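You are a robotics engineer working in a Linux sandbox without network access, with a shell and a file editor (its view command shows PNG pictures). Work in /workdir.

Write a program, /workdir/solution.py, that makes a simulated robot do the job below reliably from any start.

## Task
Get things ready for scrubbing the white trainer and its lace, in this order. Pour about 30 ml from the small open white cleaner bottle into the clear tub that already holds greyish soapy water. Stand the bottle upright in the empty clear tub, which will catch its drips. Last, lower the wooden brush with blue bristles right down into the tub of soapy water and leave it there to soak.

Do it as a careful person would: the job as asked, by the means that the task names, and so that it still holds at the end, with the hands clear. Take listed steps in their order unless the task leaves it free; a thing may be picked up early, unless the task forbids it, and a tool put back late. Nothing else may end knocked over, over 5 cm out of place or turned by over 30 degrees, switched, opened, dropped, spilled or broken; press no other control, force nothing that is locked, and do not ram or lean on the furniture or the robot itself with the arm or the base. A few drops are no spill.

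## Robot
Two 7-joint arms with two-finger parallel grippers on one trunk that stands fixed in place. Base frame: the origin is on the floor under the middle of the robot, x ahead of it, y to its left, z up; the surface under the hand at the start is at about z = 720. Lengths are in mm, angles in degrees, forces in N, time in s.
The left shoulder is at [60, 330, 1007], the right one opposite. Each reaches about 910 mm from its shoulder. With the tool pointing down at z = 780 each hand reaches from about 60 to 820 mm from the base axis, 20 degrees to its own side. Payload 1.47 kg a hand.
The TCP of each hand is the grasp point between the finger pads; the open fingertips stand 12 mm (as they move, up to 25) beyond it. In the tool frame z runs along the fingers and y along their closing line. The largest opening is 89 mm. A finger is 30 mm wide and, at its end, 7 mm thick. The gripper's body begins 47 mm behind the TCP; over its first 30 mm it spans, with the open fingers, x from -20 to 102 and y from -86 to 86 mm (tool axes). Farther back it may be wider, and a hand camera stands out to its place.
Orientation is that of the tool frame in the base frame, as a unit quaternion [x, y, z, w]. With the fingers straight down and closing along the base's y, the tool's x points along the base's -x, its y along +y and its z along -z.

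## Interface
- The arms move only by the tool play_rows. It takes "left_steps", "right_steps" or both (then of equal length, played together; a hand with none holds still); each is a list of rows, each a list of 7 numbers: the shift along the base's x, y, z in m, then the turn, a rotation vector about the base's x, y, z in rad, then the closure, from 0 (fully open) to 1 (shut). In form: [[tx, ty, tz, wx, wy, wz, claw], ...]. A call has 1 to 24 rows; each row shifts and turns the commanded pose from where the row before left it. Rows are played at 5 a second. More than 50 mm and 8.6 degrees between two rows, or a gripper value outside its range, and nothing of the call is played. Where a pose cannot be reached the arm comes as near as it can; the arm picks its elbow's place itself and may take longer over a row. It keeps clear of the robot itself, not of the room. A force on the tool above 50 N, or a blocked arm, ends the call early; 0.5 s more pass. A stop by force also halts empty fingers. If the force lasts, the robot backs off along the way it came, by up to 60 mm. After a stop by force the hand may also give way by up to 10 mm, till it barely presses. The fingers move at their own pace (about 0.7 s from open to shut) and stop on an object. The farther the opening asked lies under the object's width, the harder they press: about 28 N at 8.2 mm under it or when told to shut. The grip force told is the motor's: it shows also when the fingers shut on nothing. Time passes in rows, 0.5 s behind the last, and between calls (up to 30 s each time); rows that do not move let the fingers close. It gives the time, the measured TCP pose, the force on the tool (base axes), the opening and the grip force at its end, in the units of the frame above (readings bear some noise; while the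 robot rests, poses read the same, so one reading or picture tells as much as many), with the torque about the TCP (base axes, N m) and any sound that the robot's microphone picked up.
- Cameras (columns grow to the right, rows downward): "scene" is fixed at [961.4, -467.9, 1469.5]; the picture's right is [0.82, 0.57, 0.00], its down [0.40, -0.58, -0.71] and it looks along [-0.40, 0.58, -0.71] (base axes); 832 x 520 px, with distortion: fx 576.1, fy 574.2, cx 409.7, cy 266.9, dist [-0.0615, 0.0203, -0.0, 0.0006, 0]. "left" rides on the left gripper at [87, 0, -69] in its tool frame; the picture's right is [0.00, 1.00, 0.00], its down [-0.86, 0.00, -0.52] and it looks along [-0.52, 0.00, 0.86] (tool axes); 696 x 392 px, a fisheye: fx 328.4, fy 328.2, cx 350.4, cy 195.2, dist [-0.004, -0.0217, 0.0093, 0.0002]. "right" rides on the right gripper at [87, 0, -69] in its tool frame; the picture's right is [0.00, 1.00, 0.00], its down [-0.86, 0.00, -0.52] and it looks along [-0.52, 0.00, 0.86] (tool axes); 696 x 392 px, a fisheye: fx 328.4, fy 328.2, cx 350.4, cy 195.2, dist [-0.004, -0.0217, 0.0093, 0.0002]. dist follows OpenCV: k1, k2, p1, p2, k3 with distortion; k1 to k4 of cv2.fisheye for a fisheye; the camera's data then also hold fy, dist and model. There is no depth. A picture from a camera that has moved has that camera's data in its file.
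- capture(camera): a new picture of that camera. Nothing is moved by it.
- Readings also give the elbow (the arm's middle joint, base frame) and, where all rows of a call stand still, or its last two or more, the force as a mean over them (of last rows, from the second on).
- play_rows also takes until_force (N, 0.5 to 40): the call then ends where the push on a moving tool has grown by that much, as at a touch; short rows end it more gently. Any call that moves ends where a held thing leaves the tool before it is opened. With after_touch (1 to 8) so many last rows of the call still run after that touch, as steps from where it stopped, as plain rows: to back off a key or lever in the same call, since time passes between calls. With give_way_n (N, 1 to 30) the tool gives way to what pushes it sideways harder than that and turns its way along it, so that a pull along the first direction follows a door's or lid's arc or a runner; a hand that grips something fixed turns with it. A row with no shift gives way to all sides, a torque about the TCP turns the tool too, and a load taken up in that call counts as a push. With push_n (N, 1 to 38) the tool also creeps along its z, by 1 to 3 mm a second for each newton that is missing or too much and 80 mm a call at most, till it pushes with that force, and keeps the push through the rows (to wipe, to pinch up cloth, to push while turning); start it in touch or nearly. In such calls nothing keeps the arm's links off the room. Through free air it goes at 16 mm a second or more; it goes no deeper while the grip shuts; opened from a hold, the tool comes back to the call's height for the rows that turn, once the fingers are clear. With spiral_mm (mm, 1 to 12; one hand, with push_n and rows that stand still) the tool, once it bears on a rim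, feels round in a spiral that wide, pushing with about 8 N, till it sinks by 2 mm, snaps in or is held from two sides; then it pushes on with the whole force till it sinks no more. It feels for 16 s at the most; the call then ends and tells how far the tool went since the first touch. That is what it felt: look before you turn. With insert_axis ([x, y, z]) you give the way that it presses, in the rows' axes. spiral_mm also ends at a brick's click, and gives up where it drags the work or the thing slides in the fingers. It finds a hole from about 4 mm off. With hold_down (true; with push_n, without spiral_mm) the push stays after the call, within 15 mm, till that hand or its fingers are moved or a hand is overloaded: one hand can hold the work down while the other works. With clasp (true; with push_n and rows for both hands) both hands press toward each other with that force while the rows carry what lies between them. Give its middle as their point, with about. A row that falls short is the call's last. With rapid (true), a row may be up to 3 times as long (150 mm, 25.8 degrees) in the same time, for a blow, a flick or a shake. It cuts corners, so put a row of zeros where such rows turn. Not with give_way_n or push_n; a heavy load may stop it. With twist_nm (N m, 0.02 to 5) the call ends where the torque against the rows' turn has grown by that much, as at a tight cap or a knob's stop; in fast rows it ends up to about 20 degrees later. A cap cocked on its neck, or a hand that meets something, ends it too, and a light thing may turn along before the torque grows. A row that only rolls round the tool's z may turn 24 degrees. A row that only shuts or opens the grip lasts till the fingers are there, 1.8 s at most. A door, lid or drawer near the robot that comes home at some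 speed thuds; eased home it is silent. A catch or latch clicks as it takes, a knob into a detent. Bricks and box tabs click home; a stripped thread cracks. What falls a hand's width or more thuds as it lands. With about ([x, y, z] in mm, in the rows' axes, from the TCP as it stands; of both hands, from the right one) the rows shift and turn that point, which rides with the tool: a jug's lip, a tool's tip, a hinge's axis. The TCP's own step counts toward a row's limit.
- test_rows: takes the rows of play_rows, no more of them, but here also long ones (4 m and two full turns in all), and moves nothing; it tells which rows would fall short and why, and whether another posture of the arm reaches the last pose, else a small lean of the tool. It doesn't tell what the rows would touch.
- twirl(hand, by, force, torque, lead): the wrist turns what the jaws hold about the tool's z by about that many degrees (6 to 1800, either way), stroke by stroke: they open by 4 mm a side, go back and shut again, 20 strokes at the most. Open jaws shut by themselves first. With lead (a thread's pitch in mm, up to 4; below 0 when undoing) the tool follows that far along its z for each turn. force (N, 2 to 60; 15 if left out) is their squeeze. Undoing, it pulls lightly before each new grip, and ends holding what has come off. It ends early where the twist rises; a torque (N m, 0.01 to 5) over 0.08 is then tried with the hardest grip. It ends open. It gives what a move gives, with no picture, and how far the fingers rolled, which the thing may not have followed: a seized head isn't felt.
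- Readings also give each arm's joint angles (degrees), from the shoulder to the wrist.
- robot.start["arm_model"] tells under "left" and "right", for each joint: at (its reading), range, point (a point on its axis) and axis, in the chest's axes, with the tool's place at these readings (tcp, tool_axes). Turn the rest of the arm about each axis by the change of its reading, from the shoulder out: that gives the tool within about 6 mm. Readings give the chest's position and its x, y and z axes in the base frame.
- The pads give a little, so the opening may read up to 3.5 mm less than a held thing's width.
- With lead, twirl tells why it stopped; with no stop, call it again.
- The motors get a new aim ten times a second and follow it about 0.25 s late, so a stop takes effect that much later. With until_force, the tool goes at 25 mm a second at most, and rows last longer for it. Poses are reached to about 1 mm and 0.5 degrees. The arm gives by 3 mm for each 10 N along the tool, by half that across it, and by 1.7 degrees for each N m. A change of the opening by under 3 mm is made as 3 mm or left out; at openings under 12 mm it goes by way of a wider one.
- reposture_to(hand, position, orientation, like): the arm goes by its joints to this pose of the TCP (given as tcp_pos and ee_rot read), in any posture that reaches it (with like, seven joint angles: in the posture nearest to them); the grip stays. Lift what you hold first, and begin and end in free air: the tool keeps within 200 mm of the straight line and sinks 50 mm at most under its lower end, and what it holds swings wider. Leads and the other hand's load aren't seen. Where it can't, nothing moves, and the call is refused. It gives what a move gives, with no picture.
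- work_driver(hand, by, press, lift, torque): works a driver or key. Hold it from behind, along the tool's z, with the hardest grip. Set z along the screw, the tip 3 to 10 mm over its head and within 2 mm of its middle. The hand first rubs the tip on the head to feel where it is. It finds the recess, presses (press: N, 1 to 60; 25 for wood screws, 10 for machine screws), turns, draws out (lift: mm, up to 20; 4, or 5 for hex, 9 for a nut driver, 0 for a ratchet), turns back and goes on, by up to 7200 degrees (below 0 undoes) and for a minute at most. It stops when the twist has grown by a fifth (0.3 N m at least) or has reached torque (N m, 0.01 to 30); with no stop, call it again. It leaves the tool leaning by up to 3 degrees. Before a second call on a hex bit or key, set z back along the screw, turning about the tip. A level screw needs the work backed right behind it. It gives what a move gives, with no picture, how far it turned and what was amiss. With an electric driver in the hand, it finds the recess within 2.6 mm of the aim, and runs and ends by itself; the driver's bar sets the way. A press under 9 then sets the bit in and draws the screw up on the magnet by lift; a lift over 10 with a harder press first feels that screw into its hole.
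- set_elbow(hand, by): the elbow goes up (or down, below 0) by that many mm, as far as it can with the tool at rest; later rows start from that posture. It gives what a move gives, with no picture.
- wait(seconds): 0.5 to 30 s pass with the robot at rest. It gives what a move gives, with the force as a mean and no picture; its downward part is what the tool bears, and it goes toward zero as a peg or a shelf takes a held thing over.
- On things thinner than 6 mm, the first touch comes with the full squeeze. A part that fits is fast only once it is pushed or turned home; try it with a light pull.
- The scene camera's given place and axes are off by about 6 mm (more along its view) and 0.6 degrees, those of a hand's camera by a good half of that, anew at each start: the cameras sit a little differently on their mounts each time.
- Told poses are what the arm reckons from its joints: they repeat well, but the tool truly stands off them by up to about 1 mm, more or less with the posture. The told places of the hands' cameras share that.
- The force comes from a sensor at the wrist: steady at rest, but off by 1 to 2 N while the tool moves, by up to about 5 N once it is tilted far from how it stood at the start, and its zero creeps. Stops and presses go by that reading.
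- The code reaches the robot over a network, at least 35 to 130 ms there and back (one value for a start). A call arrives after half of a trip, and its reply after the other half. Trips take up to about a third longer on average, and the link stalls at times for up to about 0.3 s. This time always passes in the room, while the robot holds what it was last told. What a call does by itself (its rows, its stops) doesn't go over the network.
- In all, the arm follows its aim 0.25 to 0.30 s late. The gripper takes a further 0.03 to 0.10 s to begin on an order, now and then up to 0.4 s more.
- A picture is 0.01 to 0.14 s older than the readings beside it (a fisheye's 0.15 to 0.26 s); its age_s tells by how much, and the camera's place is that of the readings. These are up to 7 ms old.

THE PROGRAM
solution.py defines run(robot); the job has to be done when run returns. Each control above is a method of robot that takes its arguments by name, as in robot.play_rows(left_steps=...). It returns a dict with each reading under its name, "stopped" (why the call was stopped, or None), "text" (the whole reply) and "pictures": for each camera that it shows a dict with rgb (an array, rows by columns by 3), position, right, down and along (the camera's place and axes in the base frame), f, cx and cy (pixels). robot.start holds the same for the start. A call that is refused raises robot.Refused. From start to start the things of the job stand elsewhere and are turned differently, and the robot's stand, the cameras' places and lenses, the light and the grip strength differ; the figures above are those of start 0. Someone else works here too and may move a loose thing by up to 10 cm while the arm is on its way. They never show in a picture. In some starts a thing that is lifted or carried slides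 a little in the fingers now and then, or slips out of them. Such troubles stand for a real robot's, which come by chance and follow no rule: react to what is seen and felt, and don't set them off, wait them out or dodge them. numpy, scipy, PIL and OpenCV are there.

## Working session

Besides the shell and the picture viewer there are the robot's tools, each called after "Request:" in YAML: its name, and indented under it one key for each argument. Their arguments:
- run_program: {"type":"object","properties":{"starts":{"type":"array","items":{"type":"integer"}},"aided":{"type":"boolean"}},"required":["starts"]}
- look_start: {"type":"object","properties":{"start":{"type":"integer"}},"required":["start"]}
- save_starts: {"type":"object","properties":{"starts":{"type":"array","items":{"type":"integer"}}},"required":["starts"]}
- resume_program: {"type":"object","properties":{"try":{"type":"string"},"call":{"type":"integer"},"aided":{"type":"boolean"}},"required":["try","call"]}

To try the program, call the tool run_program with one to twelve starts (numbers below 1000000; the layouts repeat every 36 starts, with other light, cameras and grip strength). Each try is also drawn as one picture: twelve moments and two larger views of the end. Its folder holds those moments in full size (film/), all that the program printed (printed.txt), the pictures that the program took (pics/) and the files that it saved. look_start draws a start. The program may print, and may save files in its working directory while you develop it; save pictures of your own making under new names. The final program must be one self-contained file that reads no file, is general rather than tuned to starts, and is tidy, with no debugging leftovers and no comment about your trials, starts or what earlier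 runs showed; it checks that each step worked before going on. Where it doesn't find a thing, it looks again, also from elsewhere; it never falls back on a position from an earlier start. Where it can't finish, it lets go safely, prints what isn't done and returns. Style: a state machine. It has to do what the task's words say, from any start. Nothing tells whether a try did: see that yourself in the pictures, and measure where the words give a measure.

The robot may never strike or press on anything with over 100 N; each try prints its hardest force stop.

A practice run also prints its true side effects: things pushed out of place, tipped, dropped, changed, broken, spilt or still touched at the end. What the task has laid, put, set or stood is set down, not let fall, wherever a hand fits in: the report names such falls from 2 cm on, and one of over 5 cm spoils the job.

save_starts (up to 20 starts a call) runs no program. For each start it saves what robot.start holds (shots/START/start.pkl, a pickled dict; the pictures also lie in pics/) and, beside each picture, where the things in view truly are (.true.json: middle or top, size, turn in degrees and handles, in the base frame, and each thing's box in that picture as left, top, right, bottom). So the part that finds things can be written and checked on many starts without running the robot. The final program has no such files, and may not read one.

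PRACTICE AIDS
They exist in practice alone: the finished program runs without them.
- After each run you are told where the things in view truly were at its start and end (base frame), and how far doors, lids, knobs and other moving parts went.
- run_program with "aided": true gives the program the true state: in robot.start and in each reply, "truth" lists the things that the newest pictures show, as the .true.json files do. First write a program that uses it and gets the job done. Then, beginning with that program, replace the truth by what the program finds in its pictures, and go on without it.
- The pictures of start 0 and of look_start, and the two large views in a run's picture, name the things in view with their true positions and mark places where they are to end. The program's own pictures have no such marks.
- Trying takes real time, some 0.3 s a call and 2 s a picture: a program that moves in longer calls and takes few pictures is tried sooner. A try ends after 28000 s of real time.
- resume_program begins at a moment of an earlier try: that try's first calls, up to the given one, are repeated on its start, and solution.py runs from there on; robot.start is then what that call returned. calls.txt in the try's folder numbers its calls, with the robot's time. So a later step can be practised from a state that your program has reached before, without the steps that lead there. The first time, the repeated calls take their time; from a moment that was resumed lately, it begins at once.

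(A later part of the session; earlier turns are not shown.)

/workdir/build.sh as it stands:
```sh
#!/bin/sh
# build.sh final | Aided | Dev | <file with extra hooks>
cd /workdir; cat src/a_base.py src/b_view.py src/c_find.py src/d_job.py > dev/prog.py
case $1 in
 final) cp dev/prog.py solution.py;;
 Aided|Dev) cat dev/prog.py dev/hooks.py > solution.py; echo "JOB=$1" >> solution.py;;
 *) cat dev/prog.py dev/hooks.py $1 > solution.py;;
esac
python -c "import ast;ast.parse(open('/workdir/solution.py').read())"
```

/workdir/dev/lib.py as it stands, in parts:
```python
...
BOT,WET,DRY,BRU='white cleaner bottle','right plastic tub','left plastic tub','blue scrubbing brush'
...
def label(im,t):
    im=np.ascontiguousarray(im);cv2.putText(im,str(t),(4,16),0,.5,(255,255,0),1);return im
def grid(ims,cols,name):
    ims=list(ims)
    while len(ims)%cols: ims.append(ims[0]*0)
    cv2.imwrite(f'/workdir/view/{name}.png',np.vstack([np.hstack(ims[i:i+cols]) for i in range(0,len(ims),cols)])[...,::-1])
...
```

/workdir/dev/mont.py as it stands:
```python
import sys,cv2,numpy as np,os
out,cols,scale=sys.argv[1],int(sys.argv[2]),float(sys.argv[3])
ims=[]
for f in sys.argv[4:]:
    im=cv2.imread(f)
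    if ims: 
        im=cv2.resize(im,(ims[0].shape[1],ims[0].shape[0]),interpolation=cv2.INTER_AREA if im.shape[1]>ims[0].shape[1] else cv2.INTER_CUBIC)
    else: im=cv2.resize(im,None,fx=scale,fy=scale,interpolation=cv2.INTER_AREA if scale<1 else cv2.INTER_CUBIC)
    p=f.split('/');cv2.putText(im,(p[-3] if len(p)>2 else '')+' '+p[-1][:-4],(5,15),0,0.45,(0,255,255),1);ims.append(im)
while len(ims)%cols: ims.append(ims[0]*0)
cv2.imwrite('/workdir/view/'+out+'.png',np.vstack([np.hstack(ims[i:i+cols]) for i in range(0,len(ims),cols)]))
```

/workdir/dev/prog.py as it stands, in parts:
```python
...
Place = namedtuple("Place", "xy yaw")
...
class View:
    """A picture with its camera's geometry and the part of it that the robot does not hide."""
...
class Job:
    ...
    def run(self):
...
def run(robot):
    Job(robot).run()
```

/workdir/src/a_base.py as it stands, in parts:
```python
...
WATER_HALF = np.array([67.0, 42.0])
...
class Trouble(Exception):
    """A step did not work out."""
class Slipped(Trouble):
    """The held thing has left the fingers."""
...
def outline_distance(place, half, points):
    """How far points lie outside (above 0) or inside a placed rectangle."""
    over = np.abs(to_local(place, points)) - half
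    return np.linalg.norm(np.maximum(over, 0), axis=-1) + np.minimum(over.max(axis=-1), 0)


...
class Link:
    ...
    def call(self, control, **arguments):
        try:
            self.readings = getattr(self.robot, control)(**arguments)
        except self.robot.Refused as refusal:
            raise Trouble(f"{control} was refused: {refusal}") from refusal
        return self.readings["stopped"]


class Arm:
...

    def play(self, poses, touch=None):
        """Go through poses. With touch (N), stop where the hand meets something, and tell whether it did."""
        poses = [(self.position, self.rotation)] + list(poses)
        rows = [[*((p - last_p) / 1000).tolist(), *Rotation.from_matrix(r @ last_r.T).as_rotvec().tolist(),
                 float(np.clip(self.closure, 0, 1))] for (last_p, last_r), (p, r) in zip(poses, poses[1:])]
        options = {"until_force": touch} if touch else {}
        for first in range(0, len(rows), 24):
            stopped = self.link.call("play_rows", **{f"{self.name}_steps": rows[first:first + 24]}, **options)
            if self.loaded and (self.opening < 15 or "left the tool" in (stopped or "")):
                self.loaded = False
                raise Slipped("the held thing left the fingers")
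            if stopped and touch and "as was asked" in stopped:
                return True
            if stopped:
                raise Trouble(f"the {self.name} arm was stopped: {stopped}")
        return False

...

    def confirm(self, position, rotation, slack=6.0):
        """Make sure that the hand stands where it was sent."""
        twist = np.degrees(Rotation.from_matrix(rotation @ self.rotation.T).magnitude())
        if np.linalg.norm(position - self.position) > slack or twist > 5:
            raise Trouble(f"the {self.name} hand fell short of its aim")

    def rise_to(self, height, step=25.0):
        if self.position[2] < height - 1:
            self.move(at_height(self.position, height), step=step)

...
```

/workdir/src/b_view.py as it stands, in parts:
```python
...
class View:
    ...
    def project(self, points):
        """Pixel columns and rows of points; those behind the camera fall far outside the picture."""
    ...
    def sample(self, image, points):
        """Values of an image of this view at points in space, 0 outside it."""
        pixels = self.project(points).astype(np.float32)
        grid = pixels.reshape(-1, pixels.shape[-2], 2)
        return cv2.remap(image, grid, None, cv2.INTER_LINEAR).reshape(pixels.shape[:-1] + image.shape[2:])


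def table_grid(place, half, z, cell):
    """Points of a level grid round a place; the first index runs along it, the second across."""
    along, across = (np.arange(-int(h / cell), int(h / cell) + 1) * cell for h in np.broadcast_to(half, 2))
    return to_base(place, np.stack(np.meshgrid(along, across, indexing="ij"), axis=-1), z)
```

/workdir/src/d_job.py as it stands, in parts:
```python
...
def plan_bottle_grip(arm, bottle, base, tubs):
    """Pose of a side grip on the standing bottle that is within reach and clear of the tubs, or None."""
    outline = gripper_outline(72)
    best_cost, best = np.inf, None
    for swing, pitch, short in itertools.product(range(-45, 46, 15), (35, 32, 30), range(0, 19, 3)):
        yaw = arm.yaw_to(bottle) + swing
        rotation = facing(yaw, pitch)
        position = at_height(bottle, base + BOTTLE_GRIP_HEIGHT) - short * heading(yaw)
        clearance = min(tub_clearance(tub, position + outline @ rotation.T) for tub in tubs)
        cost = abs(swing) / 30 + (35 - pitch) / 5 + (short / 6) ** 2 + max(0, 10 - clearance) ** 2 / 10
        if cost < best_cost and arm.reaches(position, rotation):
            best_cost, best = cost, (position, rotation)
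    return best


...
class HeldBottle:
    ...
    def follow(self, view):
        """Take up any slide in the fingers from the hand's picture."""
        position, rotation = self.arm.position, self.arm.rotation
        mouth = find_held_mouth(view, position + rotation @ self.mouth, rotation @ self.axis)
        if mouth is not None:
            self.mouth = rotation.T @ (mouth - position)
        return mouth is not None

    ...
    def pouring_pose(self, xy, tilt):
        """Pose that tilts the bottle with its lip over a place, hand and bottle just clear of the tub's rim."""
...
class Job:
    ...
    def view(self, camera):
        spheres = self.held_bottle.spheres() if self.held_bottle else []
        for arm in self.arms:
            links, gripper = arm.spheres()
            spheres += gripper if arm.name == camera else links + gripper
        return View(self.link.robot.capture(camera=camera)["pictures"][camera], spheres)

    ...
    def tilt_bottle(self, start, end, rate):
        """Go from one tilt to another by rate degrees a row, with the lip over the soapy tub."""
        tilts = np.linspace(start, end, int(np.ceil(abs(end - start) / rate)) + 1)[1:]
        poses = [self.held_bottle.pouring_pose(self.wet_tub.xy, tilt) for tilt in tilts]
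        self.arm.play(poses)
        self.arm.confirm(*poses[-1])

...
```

Request:
run_program:
  starts: [0,12]
  aided: true

```text
start 0: the program ran to its end; ended at 252 s after 181 calls; force stops 0; side effects: cleaner bottle tipped; picture: runs/010_start0/film.png
truly, at the start (base frame, mm): white cleaner bottle middle [848.0, -51.0, 777.0], turned -92.0 degrees; right plastic tub middle [590.0, 67.0, 751.0], turned -96.0 degrees; left plastic tub middle [665.0, -136.0, 751.0], turned 82.0 degrees; blue scrubbing brush middle [863.0, 192.0, 737.0], turned 77.0 degrees; purple toothbrush middle [624.0, 211.0, 728.0], turned 40.0 degrees; black suede brush middle [680.0, 309.0, 730.0], turned -20.0 degrees; white shoelace middle [605.0, 479.0, 735.0]
truly, at the end (base frame, mm): white cleaner bottle middle [575.0, 67.0, 744.0], turned 115.0 degrees; right plastic tub middle [590.0, 67.0, 751.0], turned -96.0 degrees; left plastic tub middle [665.0, -136.0, 751.0], turned 82.0 degrees; blue scrubbing brush middle [863.0, 192.0, 737.0], turned 77.0 degrees; purple toothbrush middle [624.0, 211.0, 728.0], turned 40.0 degrees; white shoelace middle [605.0, 479.0, 735.0]; black suede brush middle [680.0, 309.0, 730.0], turned -20.0 degrees; unlaced white trainer middle [730.0, 536.0, 773.0], turned -138.0 degrees; white bottle cap middle [950.0, 20.0, 734.0], turned -90.0 degrees; red cloth middle [789.0, 404.0, 733.0], its own corners [[621.0, 409.0, 743.0], [802.0, 394.0, 725.0], [881.0, 487.0, 723.0], [838.0, 413.0, 773.0]], 45% lying open
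truly, parts that move: spray bottle trigger turns from 0 (shut) to 20 (open) degrees: -0 at the start, -0 to -0 on the way, -0 at the end; small spray bottle trigger turns from 0 (shut) to 20 (open) degrees: -0 at the start, -0 to -0 on the way, -0 at the end
pour: play_rows was refused: row 1 steps farther than a row can; nothing moved
take_bottle: the fingers shut to 0 mm
take_bottle: the fingers shut to 0 mm
take_bottle: the fingers shut to 0 mm
take_bottle: the fingers shut to 0 mm
take_bottle: the fingers shut to 0 mm
Not done: pouring the cleaner; standing the bottle in the empty tub; putting the brush in the soapy water
right [(87.8, 4.6), (98.5, 18.1), (103.7, 10.0)] t 251.7

start 12: the program ran to its end; ended at 275 s after 203 calls; force stops 0; side effects: cleaner bottle tipped; cleaner bottle was dropped, not set down; picture: runs/010_start12/film.png
truly, at the start (base frame, mm): white cleaner bottle middle [904.0, 66.0, 777.0], turned -5.0 degrees; right plastic tub middle [613.0, -12.0, 751.0], turned -76.0 degrees; left plastic tub middle [659.0, -190.0, 751.0], turned -104.0 degrees; blue scrubbing brush middle [808.0, 166.0, 737.0], turned 113.0 degrees; purple toothbrush middle [574.0, 161.0, 728.0], turned 40.0 degrees; black suede brush middle [630.0, 259.0, 730.0], turned -20.0 degrees; white shoelace middle [555.0, 429.0, 735.0]
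truly, at the end (base frame, mm): white cleaner bottle middle [620.0, 10.0, 744.0], turned -71.0 degrees; right plastic tub middle [613.0, -12.0, 751.0], turned -76.0 degrees; left plastic tub middle [659.0, -190.0, 751.0], turned -104.0 degrees; blue scrubbing brush middle [808.0, 166.0, 737.0], turned 113.0 degrees; purple toothbrush middle [574.0, 161.0, 728.0], turned 40.0 degrees; white shoelace middle [555.0, 429.0, 735.0]; black suede brush middle [630.0, 259.0, 730.0], turned -20.0 degrees; white bottle cap middle [900.0, -30.0, 734.0], turned -90.0 degrees; unlaced white trainer middle [680.0, 486.0, 773.0], turned -138.0 degrees; red cloth middle [739.0, 354.0, 733.0], its own corners [[571.0, 359.0, 743.0], [752.0, 344.0, 725.0], [831.0, 437.0, 723.0], [788.0, 363.0, 773.0]], 45% lying open; black polishing block middle [923.0, -177.0, 742.0], turned -94.0 degrees; sponge middle [730.0, -330.0, 736.0]
truly, parts that move: spray bottle trigger turns from 0 (shut) to 20 (open) degrees: -0 at the start, -0 to -0 on the way, -0 at the end
take_bottle: the held thing left the fingers
pour: play_rows was refused: row 1 steps farther than a row can; nothing moved
take_bottle: the fingers shut to 0 mm
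take_bottle: the fingers shut to 0 mm
take_bottle: the fingers shut to 0 mm
take_bottle: the fingers shut to 0 mm
Not done: pouring the cleaner; standing the bottle in the empty tub; putting the brush in the soapy water
right [] t 275.1
```

```bash
cd /workdir/dev; cat > L.py <<'E'
import sys;sys.path.insert(0,'/workdir/dev')
from prog import *
import pickle,glob,os
from lib import label,grid,BOT,WET,DRY,BRU
def tp(t,o=0): return Place(np.array(t['centre'][:2]),t['yaw']+o)
def load(run):
    d=run if run.startswith('/') else '/workdir/runs/'+run
    f=glob.glob(d+'/**/log.pkl',recursive=True)[0];return pickle.load(open(f,'rb'))
def rgb(e): return cv2.imdecode(e['png'],1)[...,::-1]
def mk(e):
    im=rgb(e);v=View(dict(e['pic'],rgb=im));v.free=np.unpackbits(e['free'])[:im.shape[0]*im.shape[1]].reshape(im.shape[:2]).astype(np.float32);return v
def pose(e,h=None):
    h=h or e['arm'];return np.array(e['read'][h+'_tcp_pos']),Rotation.from_quat(e['read'][h+'_ee_rot']).as_matrix()
def tilt(e): return np.degrees(np.arccos((pose(e)[1]@e['held'][1])[2]))
def masked(e):
    v=mk(e);im=v.rgb.copy();im[v.free==0]*=(1,.6,.6);return im.astype(np.uint8)
E
python - <<'E'
from L import *
ims=[]
for r in('010_start0','010_start12'):
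    log,mv,d=load(r);print(d)
    P=[e for e in log if 'settled_dose' in e['stack']]
    for e in P[::3]: print(round(tilt(e)),e['held'][0].round(1),e['truth'][BOT]['tilt'],pose(e)[0],e['read'][e['arm']+'_joint angles'])
    ims+=[label(masked(e),f'{r} {tilt(e):.1f}') for e in (P[0],P[-3],P[-1])]
grid([ims[i] for i in(0,3,1,4,2,5)],2,'a')
E
```

```text
[(50.0, 0.0), (53.3, 0.0), (55.2, 0.0), (57.7, 0.0), (60.4, 0.0), (63.0, 0.0), (65.4, 0.0), (67.7, 0.0), (70.4, 0.0), (72.8, 0.0), (75.4, 0.0), (78.1, 0.0), (79.8, 0.0), (83.1, 0.0), (85.3, 0.0), (87.8, 4.6), (98.5, 18.1), (103.7, 10.0)]
50 [ 37.   -3.6 -26.1] 50 [625.8  43.4 858.4] [39.3, 36.8, -13.0, 116.8, -22.8, -30.1, -40.3]
58 [ 37.2  -5.  -25.7] 57 [630.6  45.1 855. ] [41.5, 38.6, -16.2, 115.1, -24.8, -31.1, -46.6]
65 [ 37.6  -4.7 -25.9] 65 [634.   47.4 848.4] [44.0, 40.6, -19.7, 113.5, -26.6, -31.8, -53.0]
73 [ 37.7  -5.1 -26.1] 72 [635.9  51.  841.3] [46.4, 42.8, -23.0, 111.9, -28.8, -32.5, -59.4]
80 [ 37.9  -4.7 -26. ] 79 [635.6  55.2 835.9] [49.0, 44.7, -26.3, 110.5, -30.6, -33.4, -65.8]
88 [ 37.9  -5.2 -26.1] 87 [636.8  61.2 837.1] [51.8, 46.2, -30.2, 108.9, -33.3, -34.0, -73.0]
[(50.3, 0.0), (52.9, 0.0), (55.4, 0.0), (57.7, 0.0), (60.2, 0.0), (62.9, 0.0), (65.2, 0.0), (67.6, 0.0), (70.2, 0.0), (73.1, 0.0), (75.4, 0.0), (77.8, 0.0), (80.1, 0.0), (82.5, 0.0), (85.6, 0.0), (87.7, 0.0), (90.3, 0.0), (92.5, 0.0), (95.2, 0.0), (97.8, 0.0), (100.1, 0.0), (102.7, 0.0), (105.2, 0.0), (107.6, 0.0)]
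50 [ 38.4  -2.5 -17.3] 50 [636.7  18.6 859.3] [32.0, 33.6, -8.7, 123.0, -15.6, -32.3, -49.0]
58 [ 39.3  -2.  -17.8] 57 [641.8  19.5 853.4] [35.2, 35.7, -13.8, 121.3, -20.1, -33.5, -52.6]
65 [ 39.2  -1.7 -17.9] 64 [646.4  17.6 847.8] [37.5, 37.6, -17.0, 119.6, -22.1, -34.0, -59.2]
73 [ 39.5  -1.6 -17.9] 72 [649.   15.9 841.2] [40.3, 39.8, -20.6, 118.2, -23.6, -35.3, -66.3]
80 [ 39.6  -1.6 -17.8] 79 [651.1  12.6 836.7] [42.4, 41.2, -23.7, 116.7, -26.5, -35.1, -72.8]
88 [ 39.8  -1.9 -17.7] 86 [652.5   7.2 836.9] [45.7, 42.8, -27.7, 115.4, -28.2, -35.9, -80.3]
95 [ 40.   -1.6 -17.8] 94 [6.531e+02 8.000e-01 8.368e+02] [49.0, 44.5, -31.8, 113.9, -30.8, -36.4, -88.3]
103 [ 40.1  -1.7 -17.9] 101 [651.7  -8.  843.6] [53.7, 45.7, -37.3, 112.8, -33.7, -36.5, -98.0]
```

View /workdir/view/a.png

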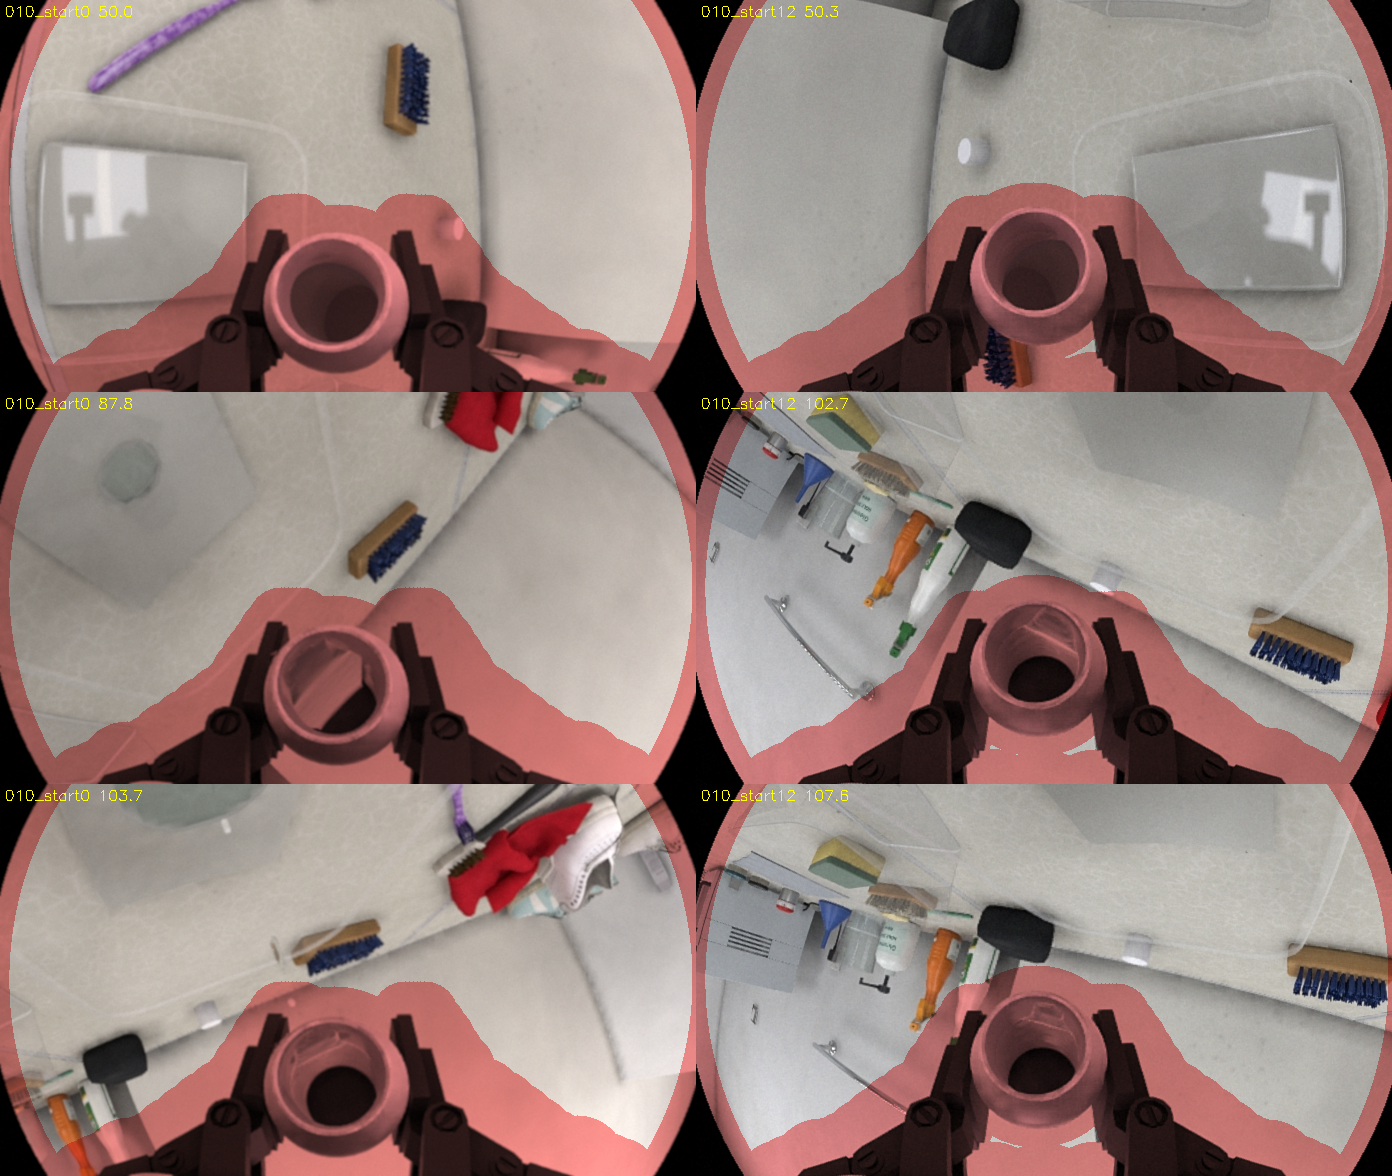

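```bash
cd /workdir/dev; python - <<'E'
from L import *
log,mv,d=load('010_start12')
P=[e for e in log if 'settled_dose' in e['stack']]
S=[e for e in log if e['cam']=='scene']
print(len(S),[ (e['call'],e['stack'][-3:]) for e in S])
grid([label(rgb(e).copy(),f'{tilt(e):.1f}') for e in P[8:20:2]],2,'a')
E
cd ..; ls runs/010_start12/film
```

```text
20 [(16, ['run', 'survey', 'look']), (21, ['take_bottle', 'look_over', 'look']), (25, ['run', 'take_bottle', 'look']), (30, ['run', 'take_bottle', 'look']), (41, ['take_bottle', 'look_over', 'look']), (45, ['run', 'take_bottle', 'look']), (50, ['run', 'take_bottle', 'look']), (58, ['check_tub', 'look_over', 'look']), (138, ['take_bottle', 'look_over', 'look']), (142, ['run', 'take_bottle', 'look']), (147, ['run', 'take_bottle', 'look']), (156, ['take_bottle', 'look_over', 'look']), (160, ['run', 'take_bottle', 'look']), (165, ['run', 'take_bottle', 'look']), (173, ['take_bottle', 'look_over', 'look']), (177, ['run', 'take_bottle', 'look']), (182, ['run', 'take_bottle', 'look']), (190, ['take_bottle', 'look_over', 'look']), (194, ['run', 'take_bottle', 'look']), (199, ['run', 'take_bottle', 'look'])]
00_0s.png
01_18s.png
02_33s.png
03_54s.png
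04_72s.png
05_99s.png
06_127s.png
07_164s.png
08_191s.png
09_234s.png
10_258s.png
11_275s.png
```

View /workdir/view/a.png

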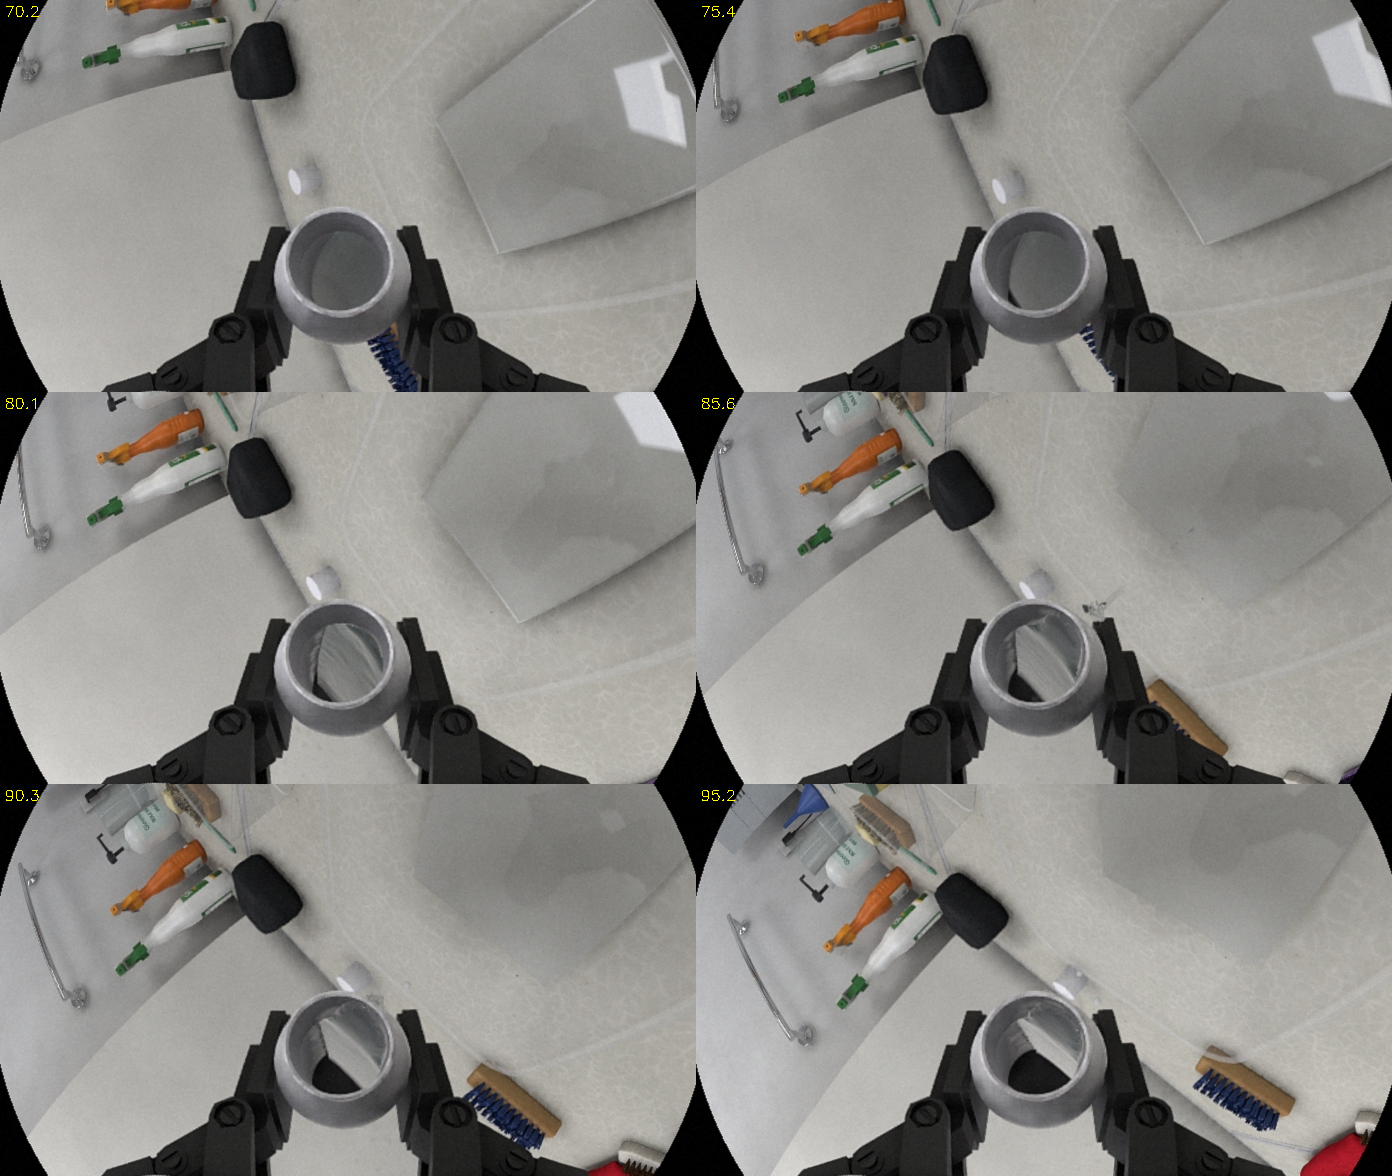

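```bash
cd /workdir/dev; python - <<'E'
from L import *
ims=[]
for r in ('010_start12','010_start0'):
  log,mv,d=load(r)
  P=[e for e in log if 'settled_dose' in e['stack']]
  for e in (P[11:19] if r[-1]=='2' else P[-8:]):
    v=mk(e);tub=tp(e['truth'][WET],90);pts=table_grid(tub,(75,55),736,.5);c=v.sample(v.rgb,pts);ok=v.sample(v.free,pts)>.99
    x=cv2.GaussianBlur(c,(0,0),2)+1;g=np.log(x[...,1]/x[...,0]);ins=ok&(outline_distance(tub,WATER_HALF,pts)<-5);out=ok&(outline_distance(tub,WATER_HALF,pts)>6)
    print(r,round(tilt(e),1),np.median(c[ins],0),np.median(g[ins]).round(3),np.median(g[out]).round(3),np.median(np.log(x[...,2]/x[...,0])[ins]).round(3))
    ims.append(np.vstack([label(c.astype(np.uint8),f'{tilt(e):.1f}'),np.dstack([np.clip(128+(g-np.median(g[ins]))*1500,0,255).astype(np.uint8)]*3)]))
grid(ims,8,'a')
E
cd ..; python dev/mont.py b 2 1 runs/010_start12/film/07_164s.png runs/010_start12/film/08_191s.png
```

```text
010_start12 77.8 [133.32715 132.75    129.44434] -0.004 -0.014 -0.029
010_start12 80.1 [143.48438 142.875   139.3125 ] -0.005 -0.013 -0.03
010_start12 82.5 [133.29395 132.67773 129.16797] -0.005 -0.013 -0.031
010_start12 85.6 [134.65625 133.95703 130.60547] -0.006 -0.013 -0.03
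010_start12 87.7 [147.21875 146.4414  142.76367] -0.006 -0.013 -0.031
010_start12 90.3 [132.76758 131.96875 128.44531] -0.006 -0.014 -0.032
010_start12 92.5 [131.      130.0664  126.51172] -0.007 -0.013 -0.033
010_start12 95.2 [139.29688 138.21387 134.41895] -0.007 -0.013 -0.034
010_start0 75.4 [151.59082 147.21875 141.74707] -0.03 -0.042 -0.071
010_start0 78.1 [152.84375 148.25781 142.59375] -0.031 -0.042 -0.072
010_start0 79.8 [150.3164 145.8125 140.1875] -0.031 -0.042 -0.072
010_start0 83.1 [146.      141.59375 136.06201] -0.032 -0.042 -0.073
010_start0 85.3 [152.3711 147.5039 141.7041] -0.032 -0.042 -0.072
010_start0 87.8 [142.35938 137.56348 131.96484] -0.033 -0.043 -0.072
010_start0 98.5 [144.375   138.875   132.63086] -0.034 -0.042 -0.075
010_start0 103.7 [155.94727 150.1709  143.3711 ] -0.035 -0.042 -0.077
```

View /workdir/view/a.png

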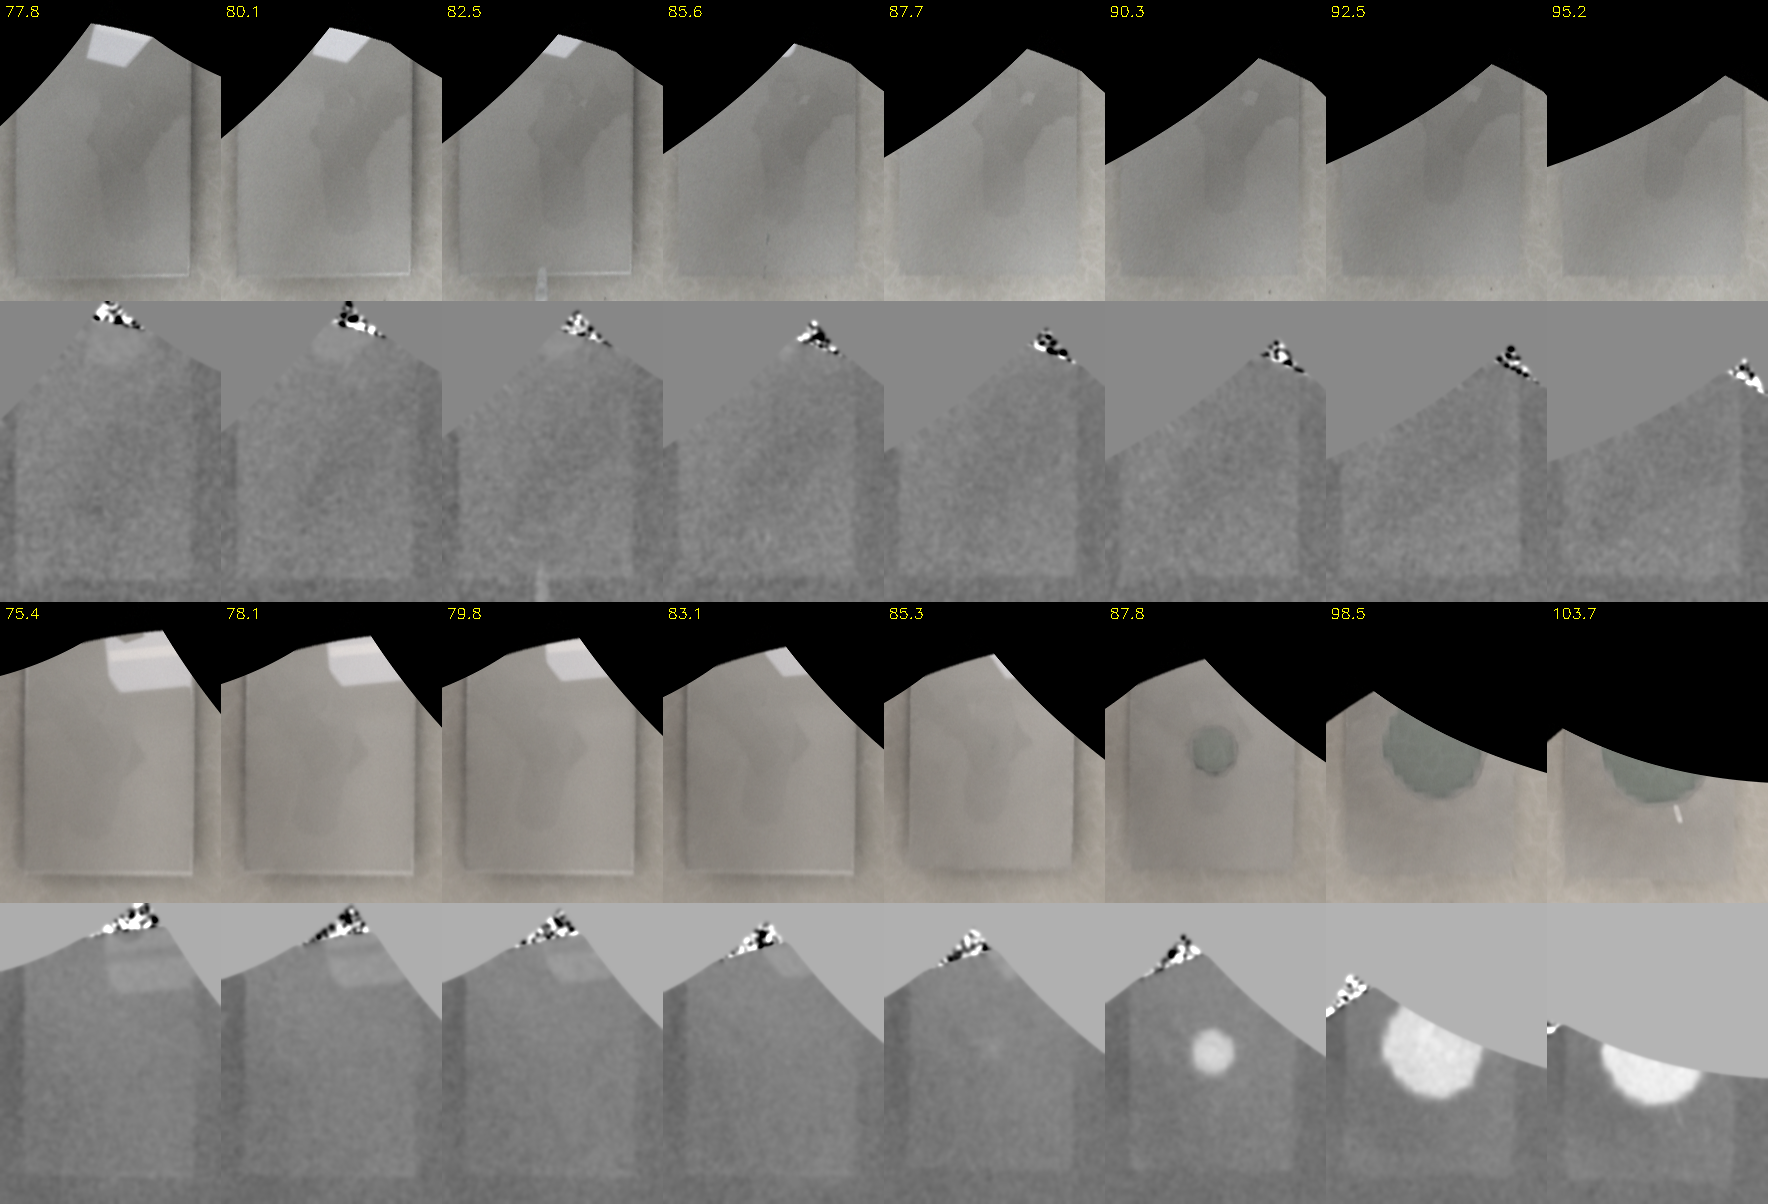

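View /workdir/view/b.png

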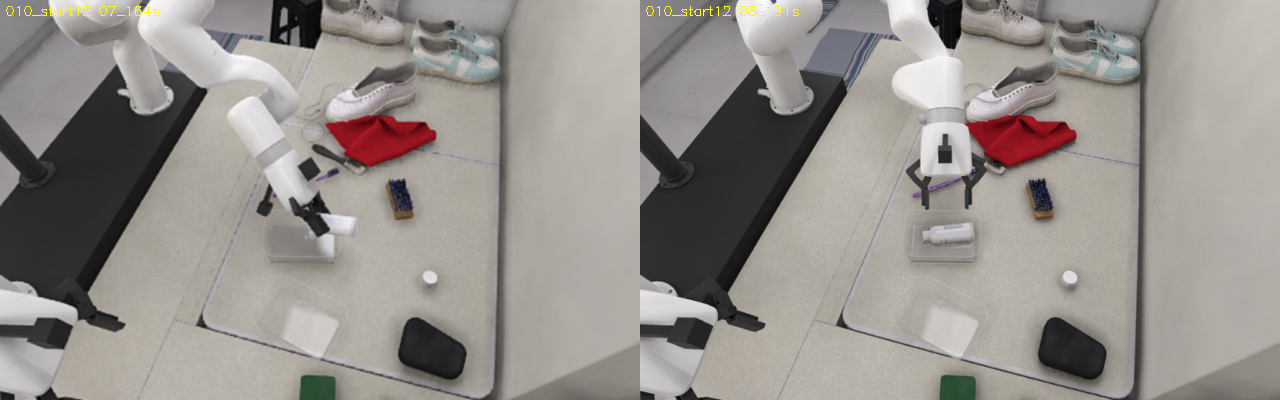

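```bash
cd /workdir/dev; python - <<'E'
from L import *
ims=[]
for r in ('010_start12','010_start0'):
  log,mv,d=load(r);h=log[20]['arm']
  W=[m for m in mv if 'settled_dose' in m[1]]
  print([m[2][h+'_mean force'][2] for m in W]);print([m[2][h+'_ft_torque'] for m in W[::3]])
  print(W[15][2].keys());print(W[15][2]['text'][:300], '...',W[15][2]['text'][-200:])
  print(set(l for m in mv for l in m[2]['text'].split('\n') if 'ound' in l or 'heard' in l))
  P=[e for e in log if 'settled_dose' in e['stack']]
  for e in (P[0:8:2]+P[8:22] if r[-1]=='2' else P):
    v=mk(e);p,R=pose(e);u=v.project(p+R@e['held'][0])
    c=cv2.getRectSubPix(v.rgb,(110,110),tuple(u));c=cv2.resize(c,None,fx=2.5,fy=2.5,interpolation=cv2.INTER_CUBIC)
    ims.append(label(np.clip(c*1.4,0,255).astype(np.uint8),f'{tilt(e):.1f}'))
grid(ims,6,'a')
E
```

```text
[-0.37, -0.53, -0.36, -0.49, -0.52, -0.81, -0.55, -0.63, -0.49, -0.54, -0.5, -0.63, -0.61, -0.57, -0.45, -0.47, -0.28, -0.12, -0.05, -0.13, -0.13, 0.08, -0.09, 0.01]
[[-0.02, 0.07, -0.05], [0.01, 0.05, -0.01], [0.0, 0.07, -0.03], [0.01, 0.07, -0.03], [-0.01, 0.03, -0.02], [0.01, 0.05, -0.01], [0.03, 0.09, -0.03], [0.0, 0.05, -0.04]]
dict_keys(['stopped', 'text', 't', 'left_tcp_pos', 'left_ee_rot', 'left_contact_force', 'left_mean force', 'left_ft_torque', 'left_grip_width', 'left_grasp_force', 'left_joint angles', 'left_elbow', 'right_tcp_pos', 'right_ee_rot', 'right_contact_force', 'right_mean force', 'right_ft_torque', 'right_grip_width', 'right_grasp_force', 'right_joint angles', 'right_elbow', 'chest position', 'chest axes'])
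t: 140.9
left_tcp_pos: [652.5, 7.2, 836.9]
left_ee_rot: [-0.252, 0.851, -0.344, 0.307]
left_contact_force: [0.4, 0.0, -0.5]
left_mean force: [0.45, 0.27, -0.47]
left_ft_torque: [0.01, 0.05, -0.01]
left_grip_width: 38.4
left_grasp_force: 27.5
left_joint angles: [45.7, 42.8, -27.7, 115.4, -28.2, -35.9 ... t_joint angles: [14.6, -43.4, -29.7, 157.6, -6.6, 19.4, -20.1]
right_elbow: [-95.9, -398.0, 1251.0]
chest position: [-0.1, -0.2, 1006.9]
chest axes: [[1.0, 0.0, 0.0], [0.0, 1.0, 0.0], [0.0, 0.0, 1.0]]
set()
[-1.33, -1.31, -1.34, -1.35, -1.45, -1.38, -1.25, -1.43, -1.43, -1.38, -1.31, -1.43, -1.32, -1.41, -1.46, -1.32, -1.09, -0.96]
[[0.01, 0.0, -0.01], [-0.01, 0.02, 0.0], [-0.05, 0.03, -0.03], [0.03, -0.01, 0.02], [-0.03, 0.02, -0.03], [0.01, 0.01, 0.01]]
dict_keys(['stopped', 'text', 't', 'left_tcp_pos', 'left_ee_rot', 'left_contact_force', 'left_mean force', 'left_ft_torque', 'left_grip_width', 'left_grasp_force', 'left_joint angles', 'left_elbow', 'right_tcp_pos', 'right_ee_rot', 'right_contact_force', 'right_mean force', 'right_ft_torque', 'right_grip_width', 'right_grasp_force', 'right_joint angles', 'right_elbow', 'chest position', 'chest axes'])
t: 123.2
left_tcp_pos: [469.7, 400.1, 1039.7]
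left_ee_rot: [0.921, -0.081, 0.38, 0.032]
left_contact_force: [1.0, 0.7, 0.0]
left_mean force: [0.94, 0.72, 0.0]
left_ft_torque: [-0.07, 0.08, -0.09]
left_grip_width: 88.8
left_grasp_force: 0.1
left_joint angles: [15.6, -43.7, -30.8, 157.4, -8.6, 19.9, - ... t_joint angles: [51.8, 46.2, -30.2, 108.9, -33.3, -34.0, -73.0]
right_elbow: [231.0, -156.1, 1176.9]
chest position: [-0.1, 0.1, 1007.1]
chest axes: [[1.0, 0.0, 0.0], [0.0, 1.0, 0.0], [0.0, 0.0, 1.0]]
set()
```

View /workdir/view/a.png

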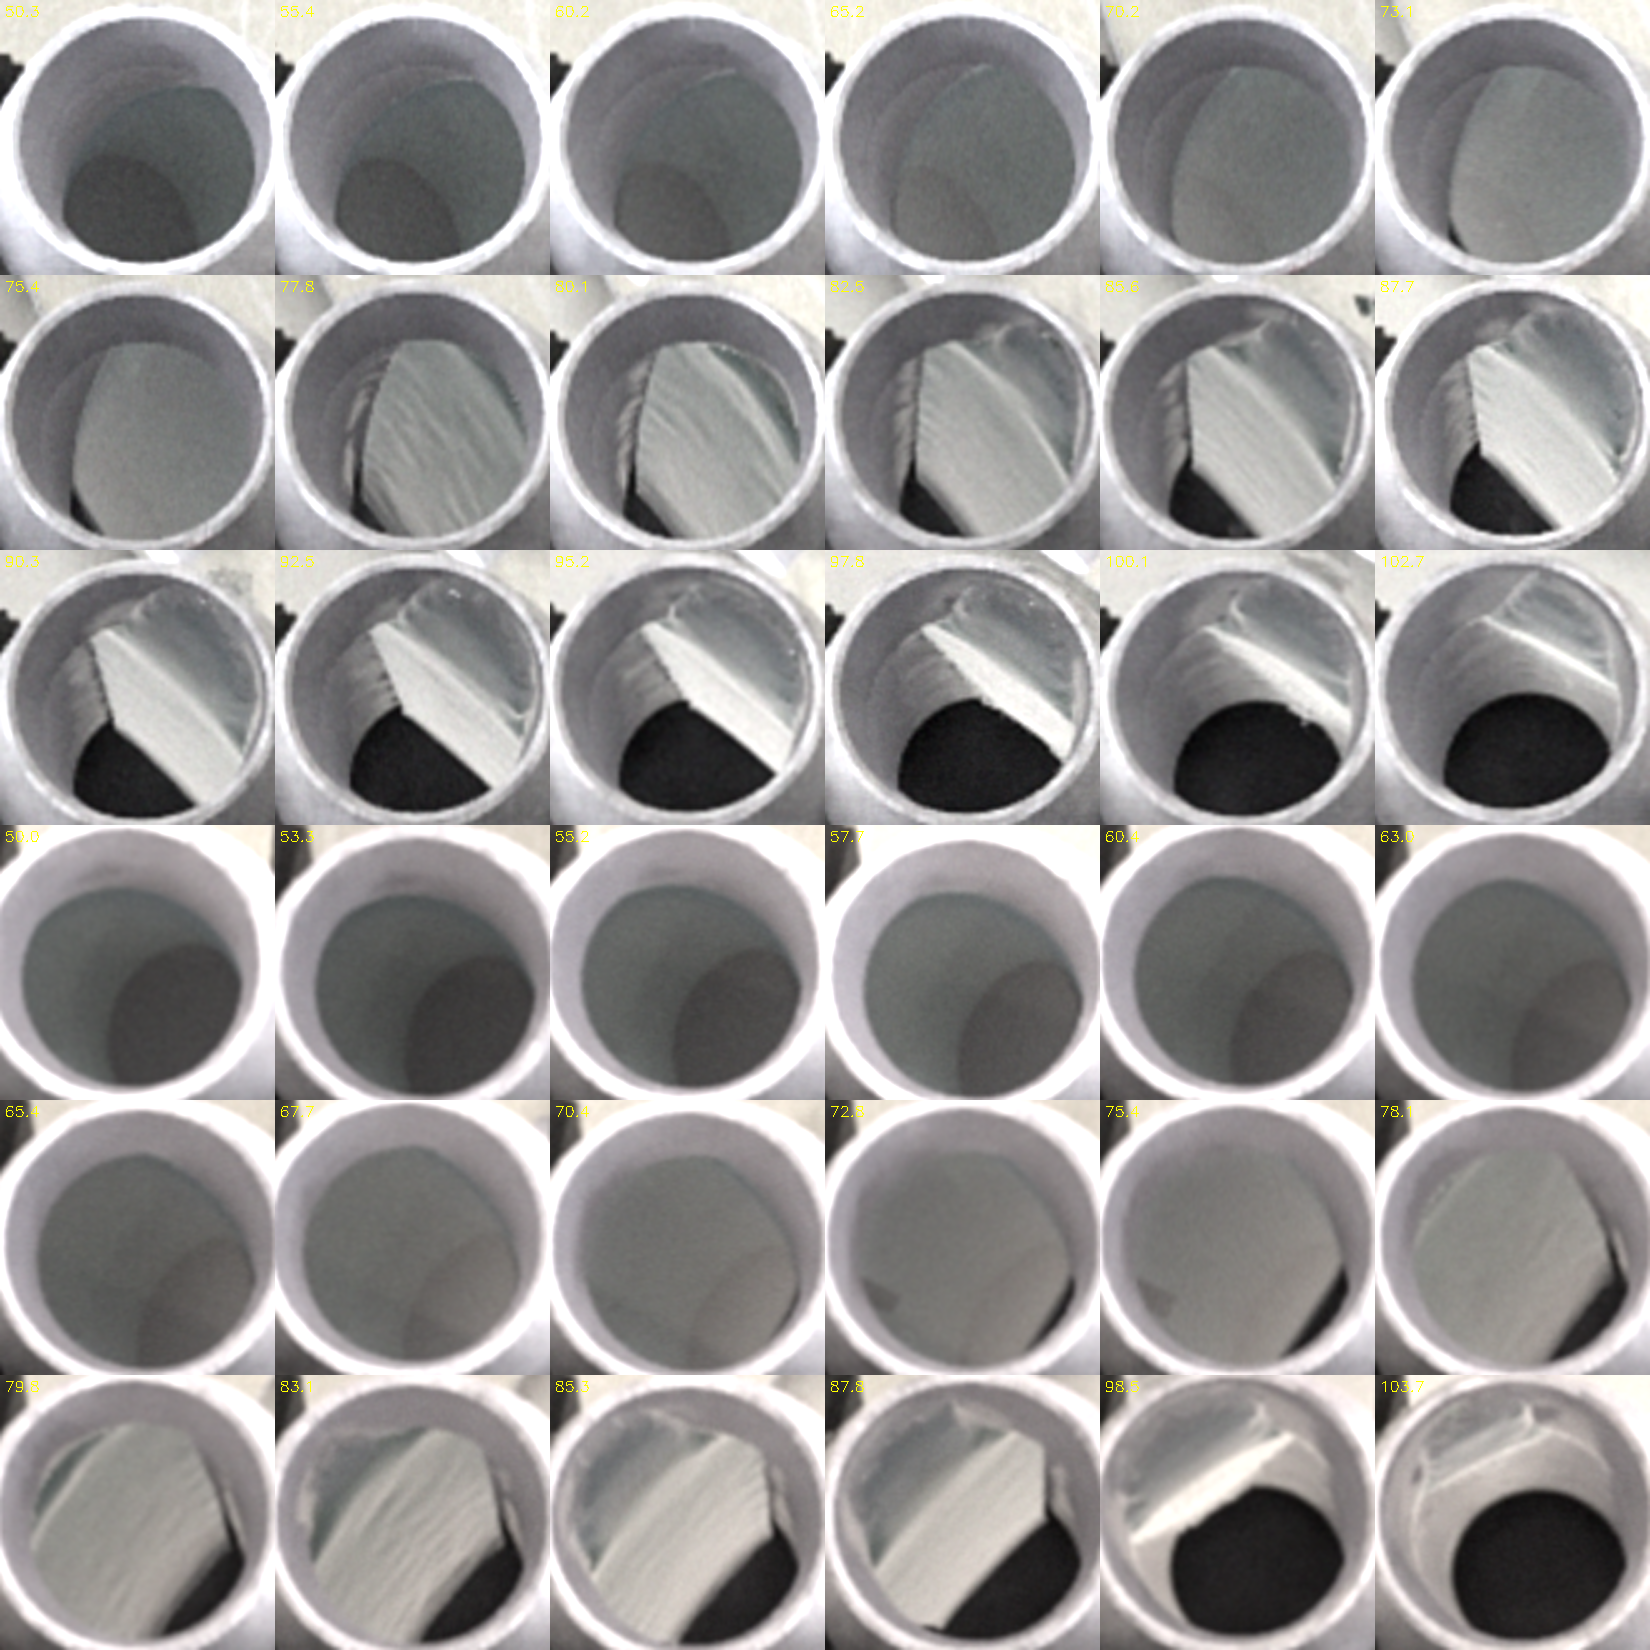

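```bash
cd /workdir
python - <<'E'
import re
f='src/a_base.py';s=open(f).read()
old=s[s.index('    def play(self'):s.index('    def confirm(')]
new='''    def play(self, poses, step=45.0, touch=None):
        """Go through poses, by step mm a row at most.

        With touch (N), stop where the hand meets something, and tell whether it did.
        """
        poses = [(self.position, self.rotation)] + list(poses)
        rows = []
        for (last_position, last_rotation), (position, rotation) in zip(poses, poses[1:]):
            shift = position - last_position
            spin = Rotation.from_matrix(rotation @ last_rotation.T).as_rotvec()
            count = int(np.ceil(max(1, np.linalg.norm(shift) / step, np.degrees(np.linalg.norm(spin)) / 7)))
            rows += [[*(np.r_[shift / 1000, spin] / count).tolist(), float(np.clip(self.closure, 0, 1))]] * count
        options = {"until_force": touch} if touch else {}
        for first in range(0, len(rows), 24):
            stopped = self.link.call("play_rows", **{f"{self.name}_steps": rows[first:first + 24]}, **options)
            if self.loaded and (self.opening < 15 or "left the tool" in (stopped or "")):
                self.loaded = False
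                raise Slipped("the held thing left the fingers")
            if stopped and touch and "as was asked" in stopped:
                return True
            if stopped:
                raise Trouble(f"the {self.name} arm was stopped: {stopped}")
        return False

    def move(self, position, rotation=None, step=35.0, touch=None):
        return self.play([(position, self.rotation if rotation is None else rotation)], step, touch)

'''
open(f,'w').write(s.replace(old,new))
f='src/d_job.py';s=open(f).read()
s=s.replace("(35, 32, 30), range(0, 19, 3)","(38, 35, 32, 30), range(0, 19, 3)").replace("(35 - pitch) / 5","(38 - pitch) / 5")
open(f,'w').write(s)
E
cat > dev/x1.py <<'E'
class X(Aided):
    def shot(s,t):
        s.link.call('wait',seconds=t);v=s.view(s.arm.name);s.held_bottle.follow(v)
    def pour(s):
        s.arm.rise_to(930);s.wet_tub=Place(np.array([760.,s.arm.side*60.]),0)
        s.arm.move(*s.held_bottle.pouring_pose(s.wet_tub.xy,0));s.shot(1);t=0
        for a,w in ((70,2.5),(74,2.5),(77,2.5),(95,6),(85,2.5),(77,2.5),(70,2.5),(0,1)):
            s.tilt_bottle(t,a,4 if t==0 or a==0 else 1);t=a;s.shot(w)
        s.steps_done=3
        return None
JOB=X
E
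./build.sh dev/x1.py
```

```text
(no output)
```

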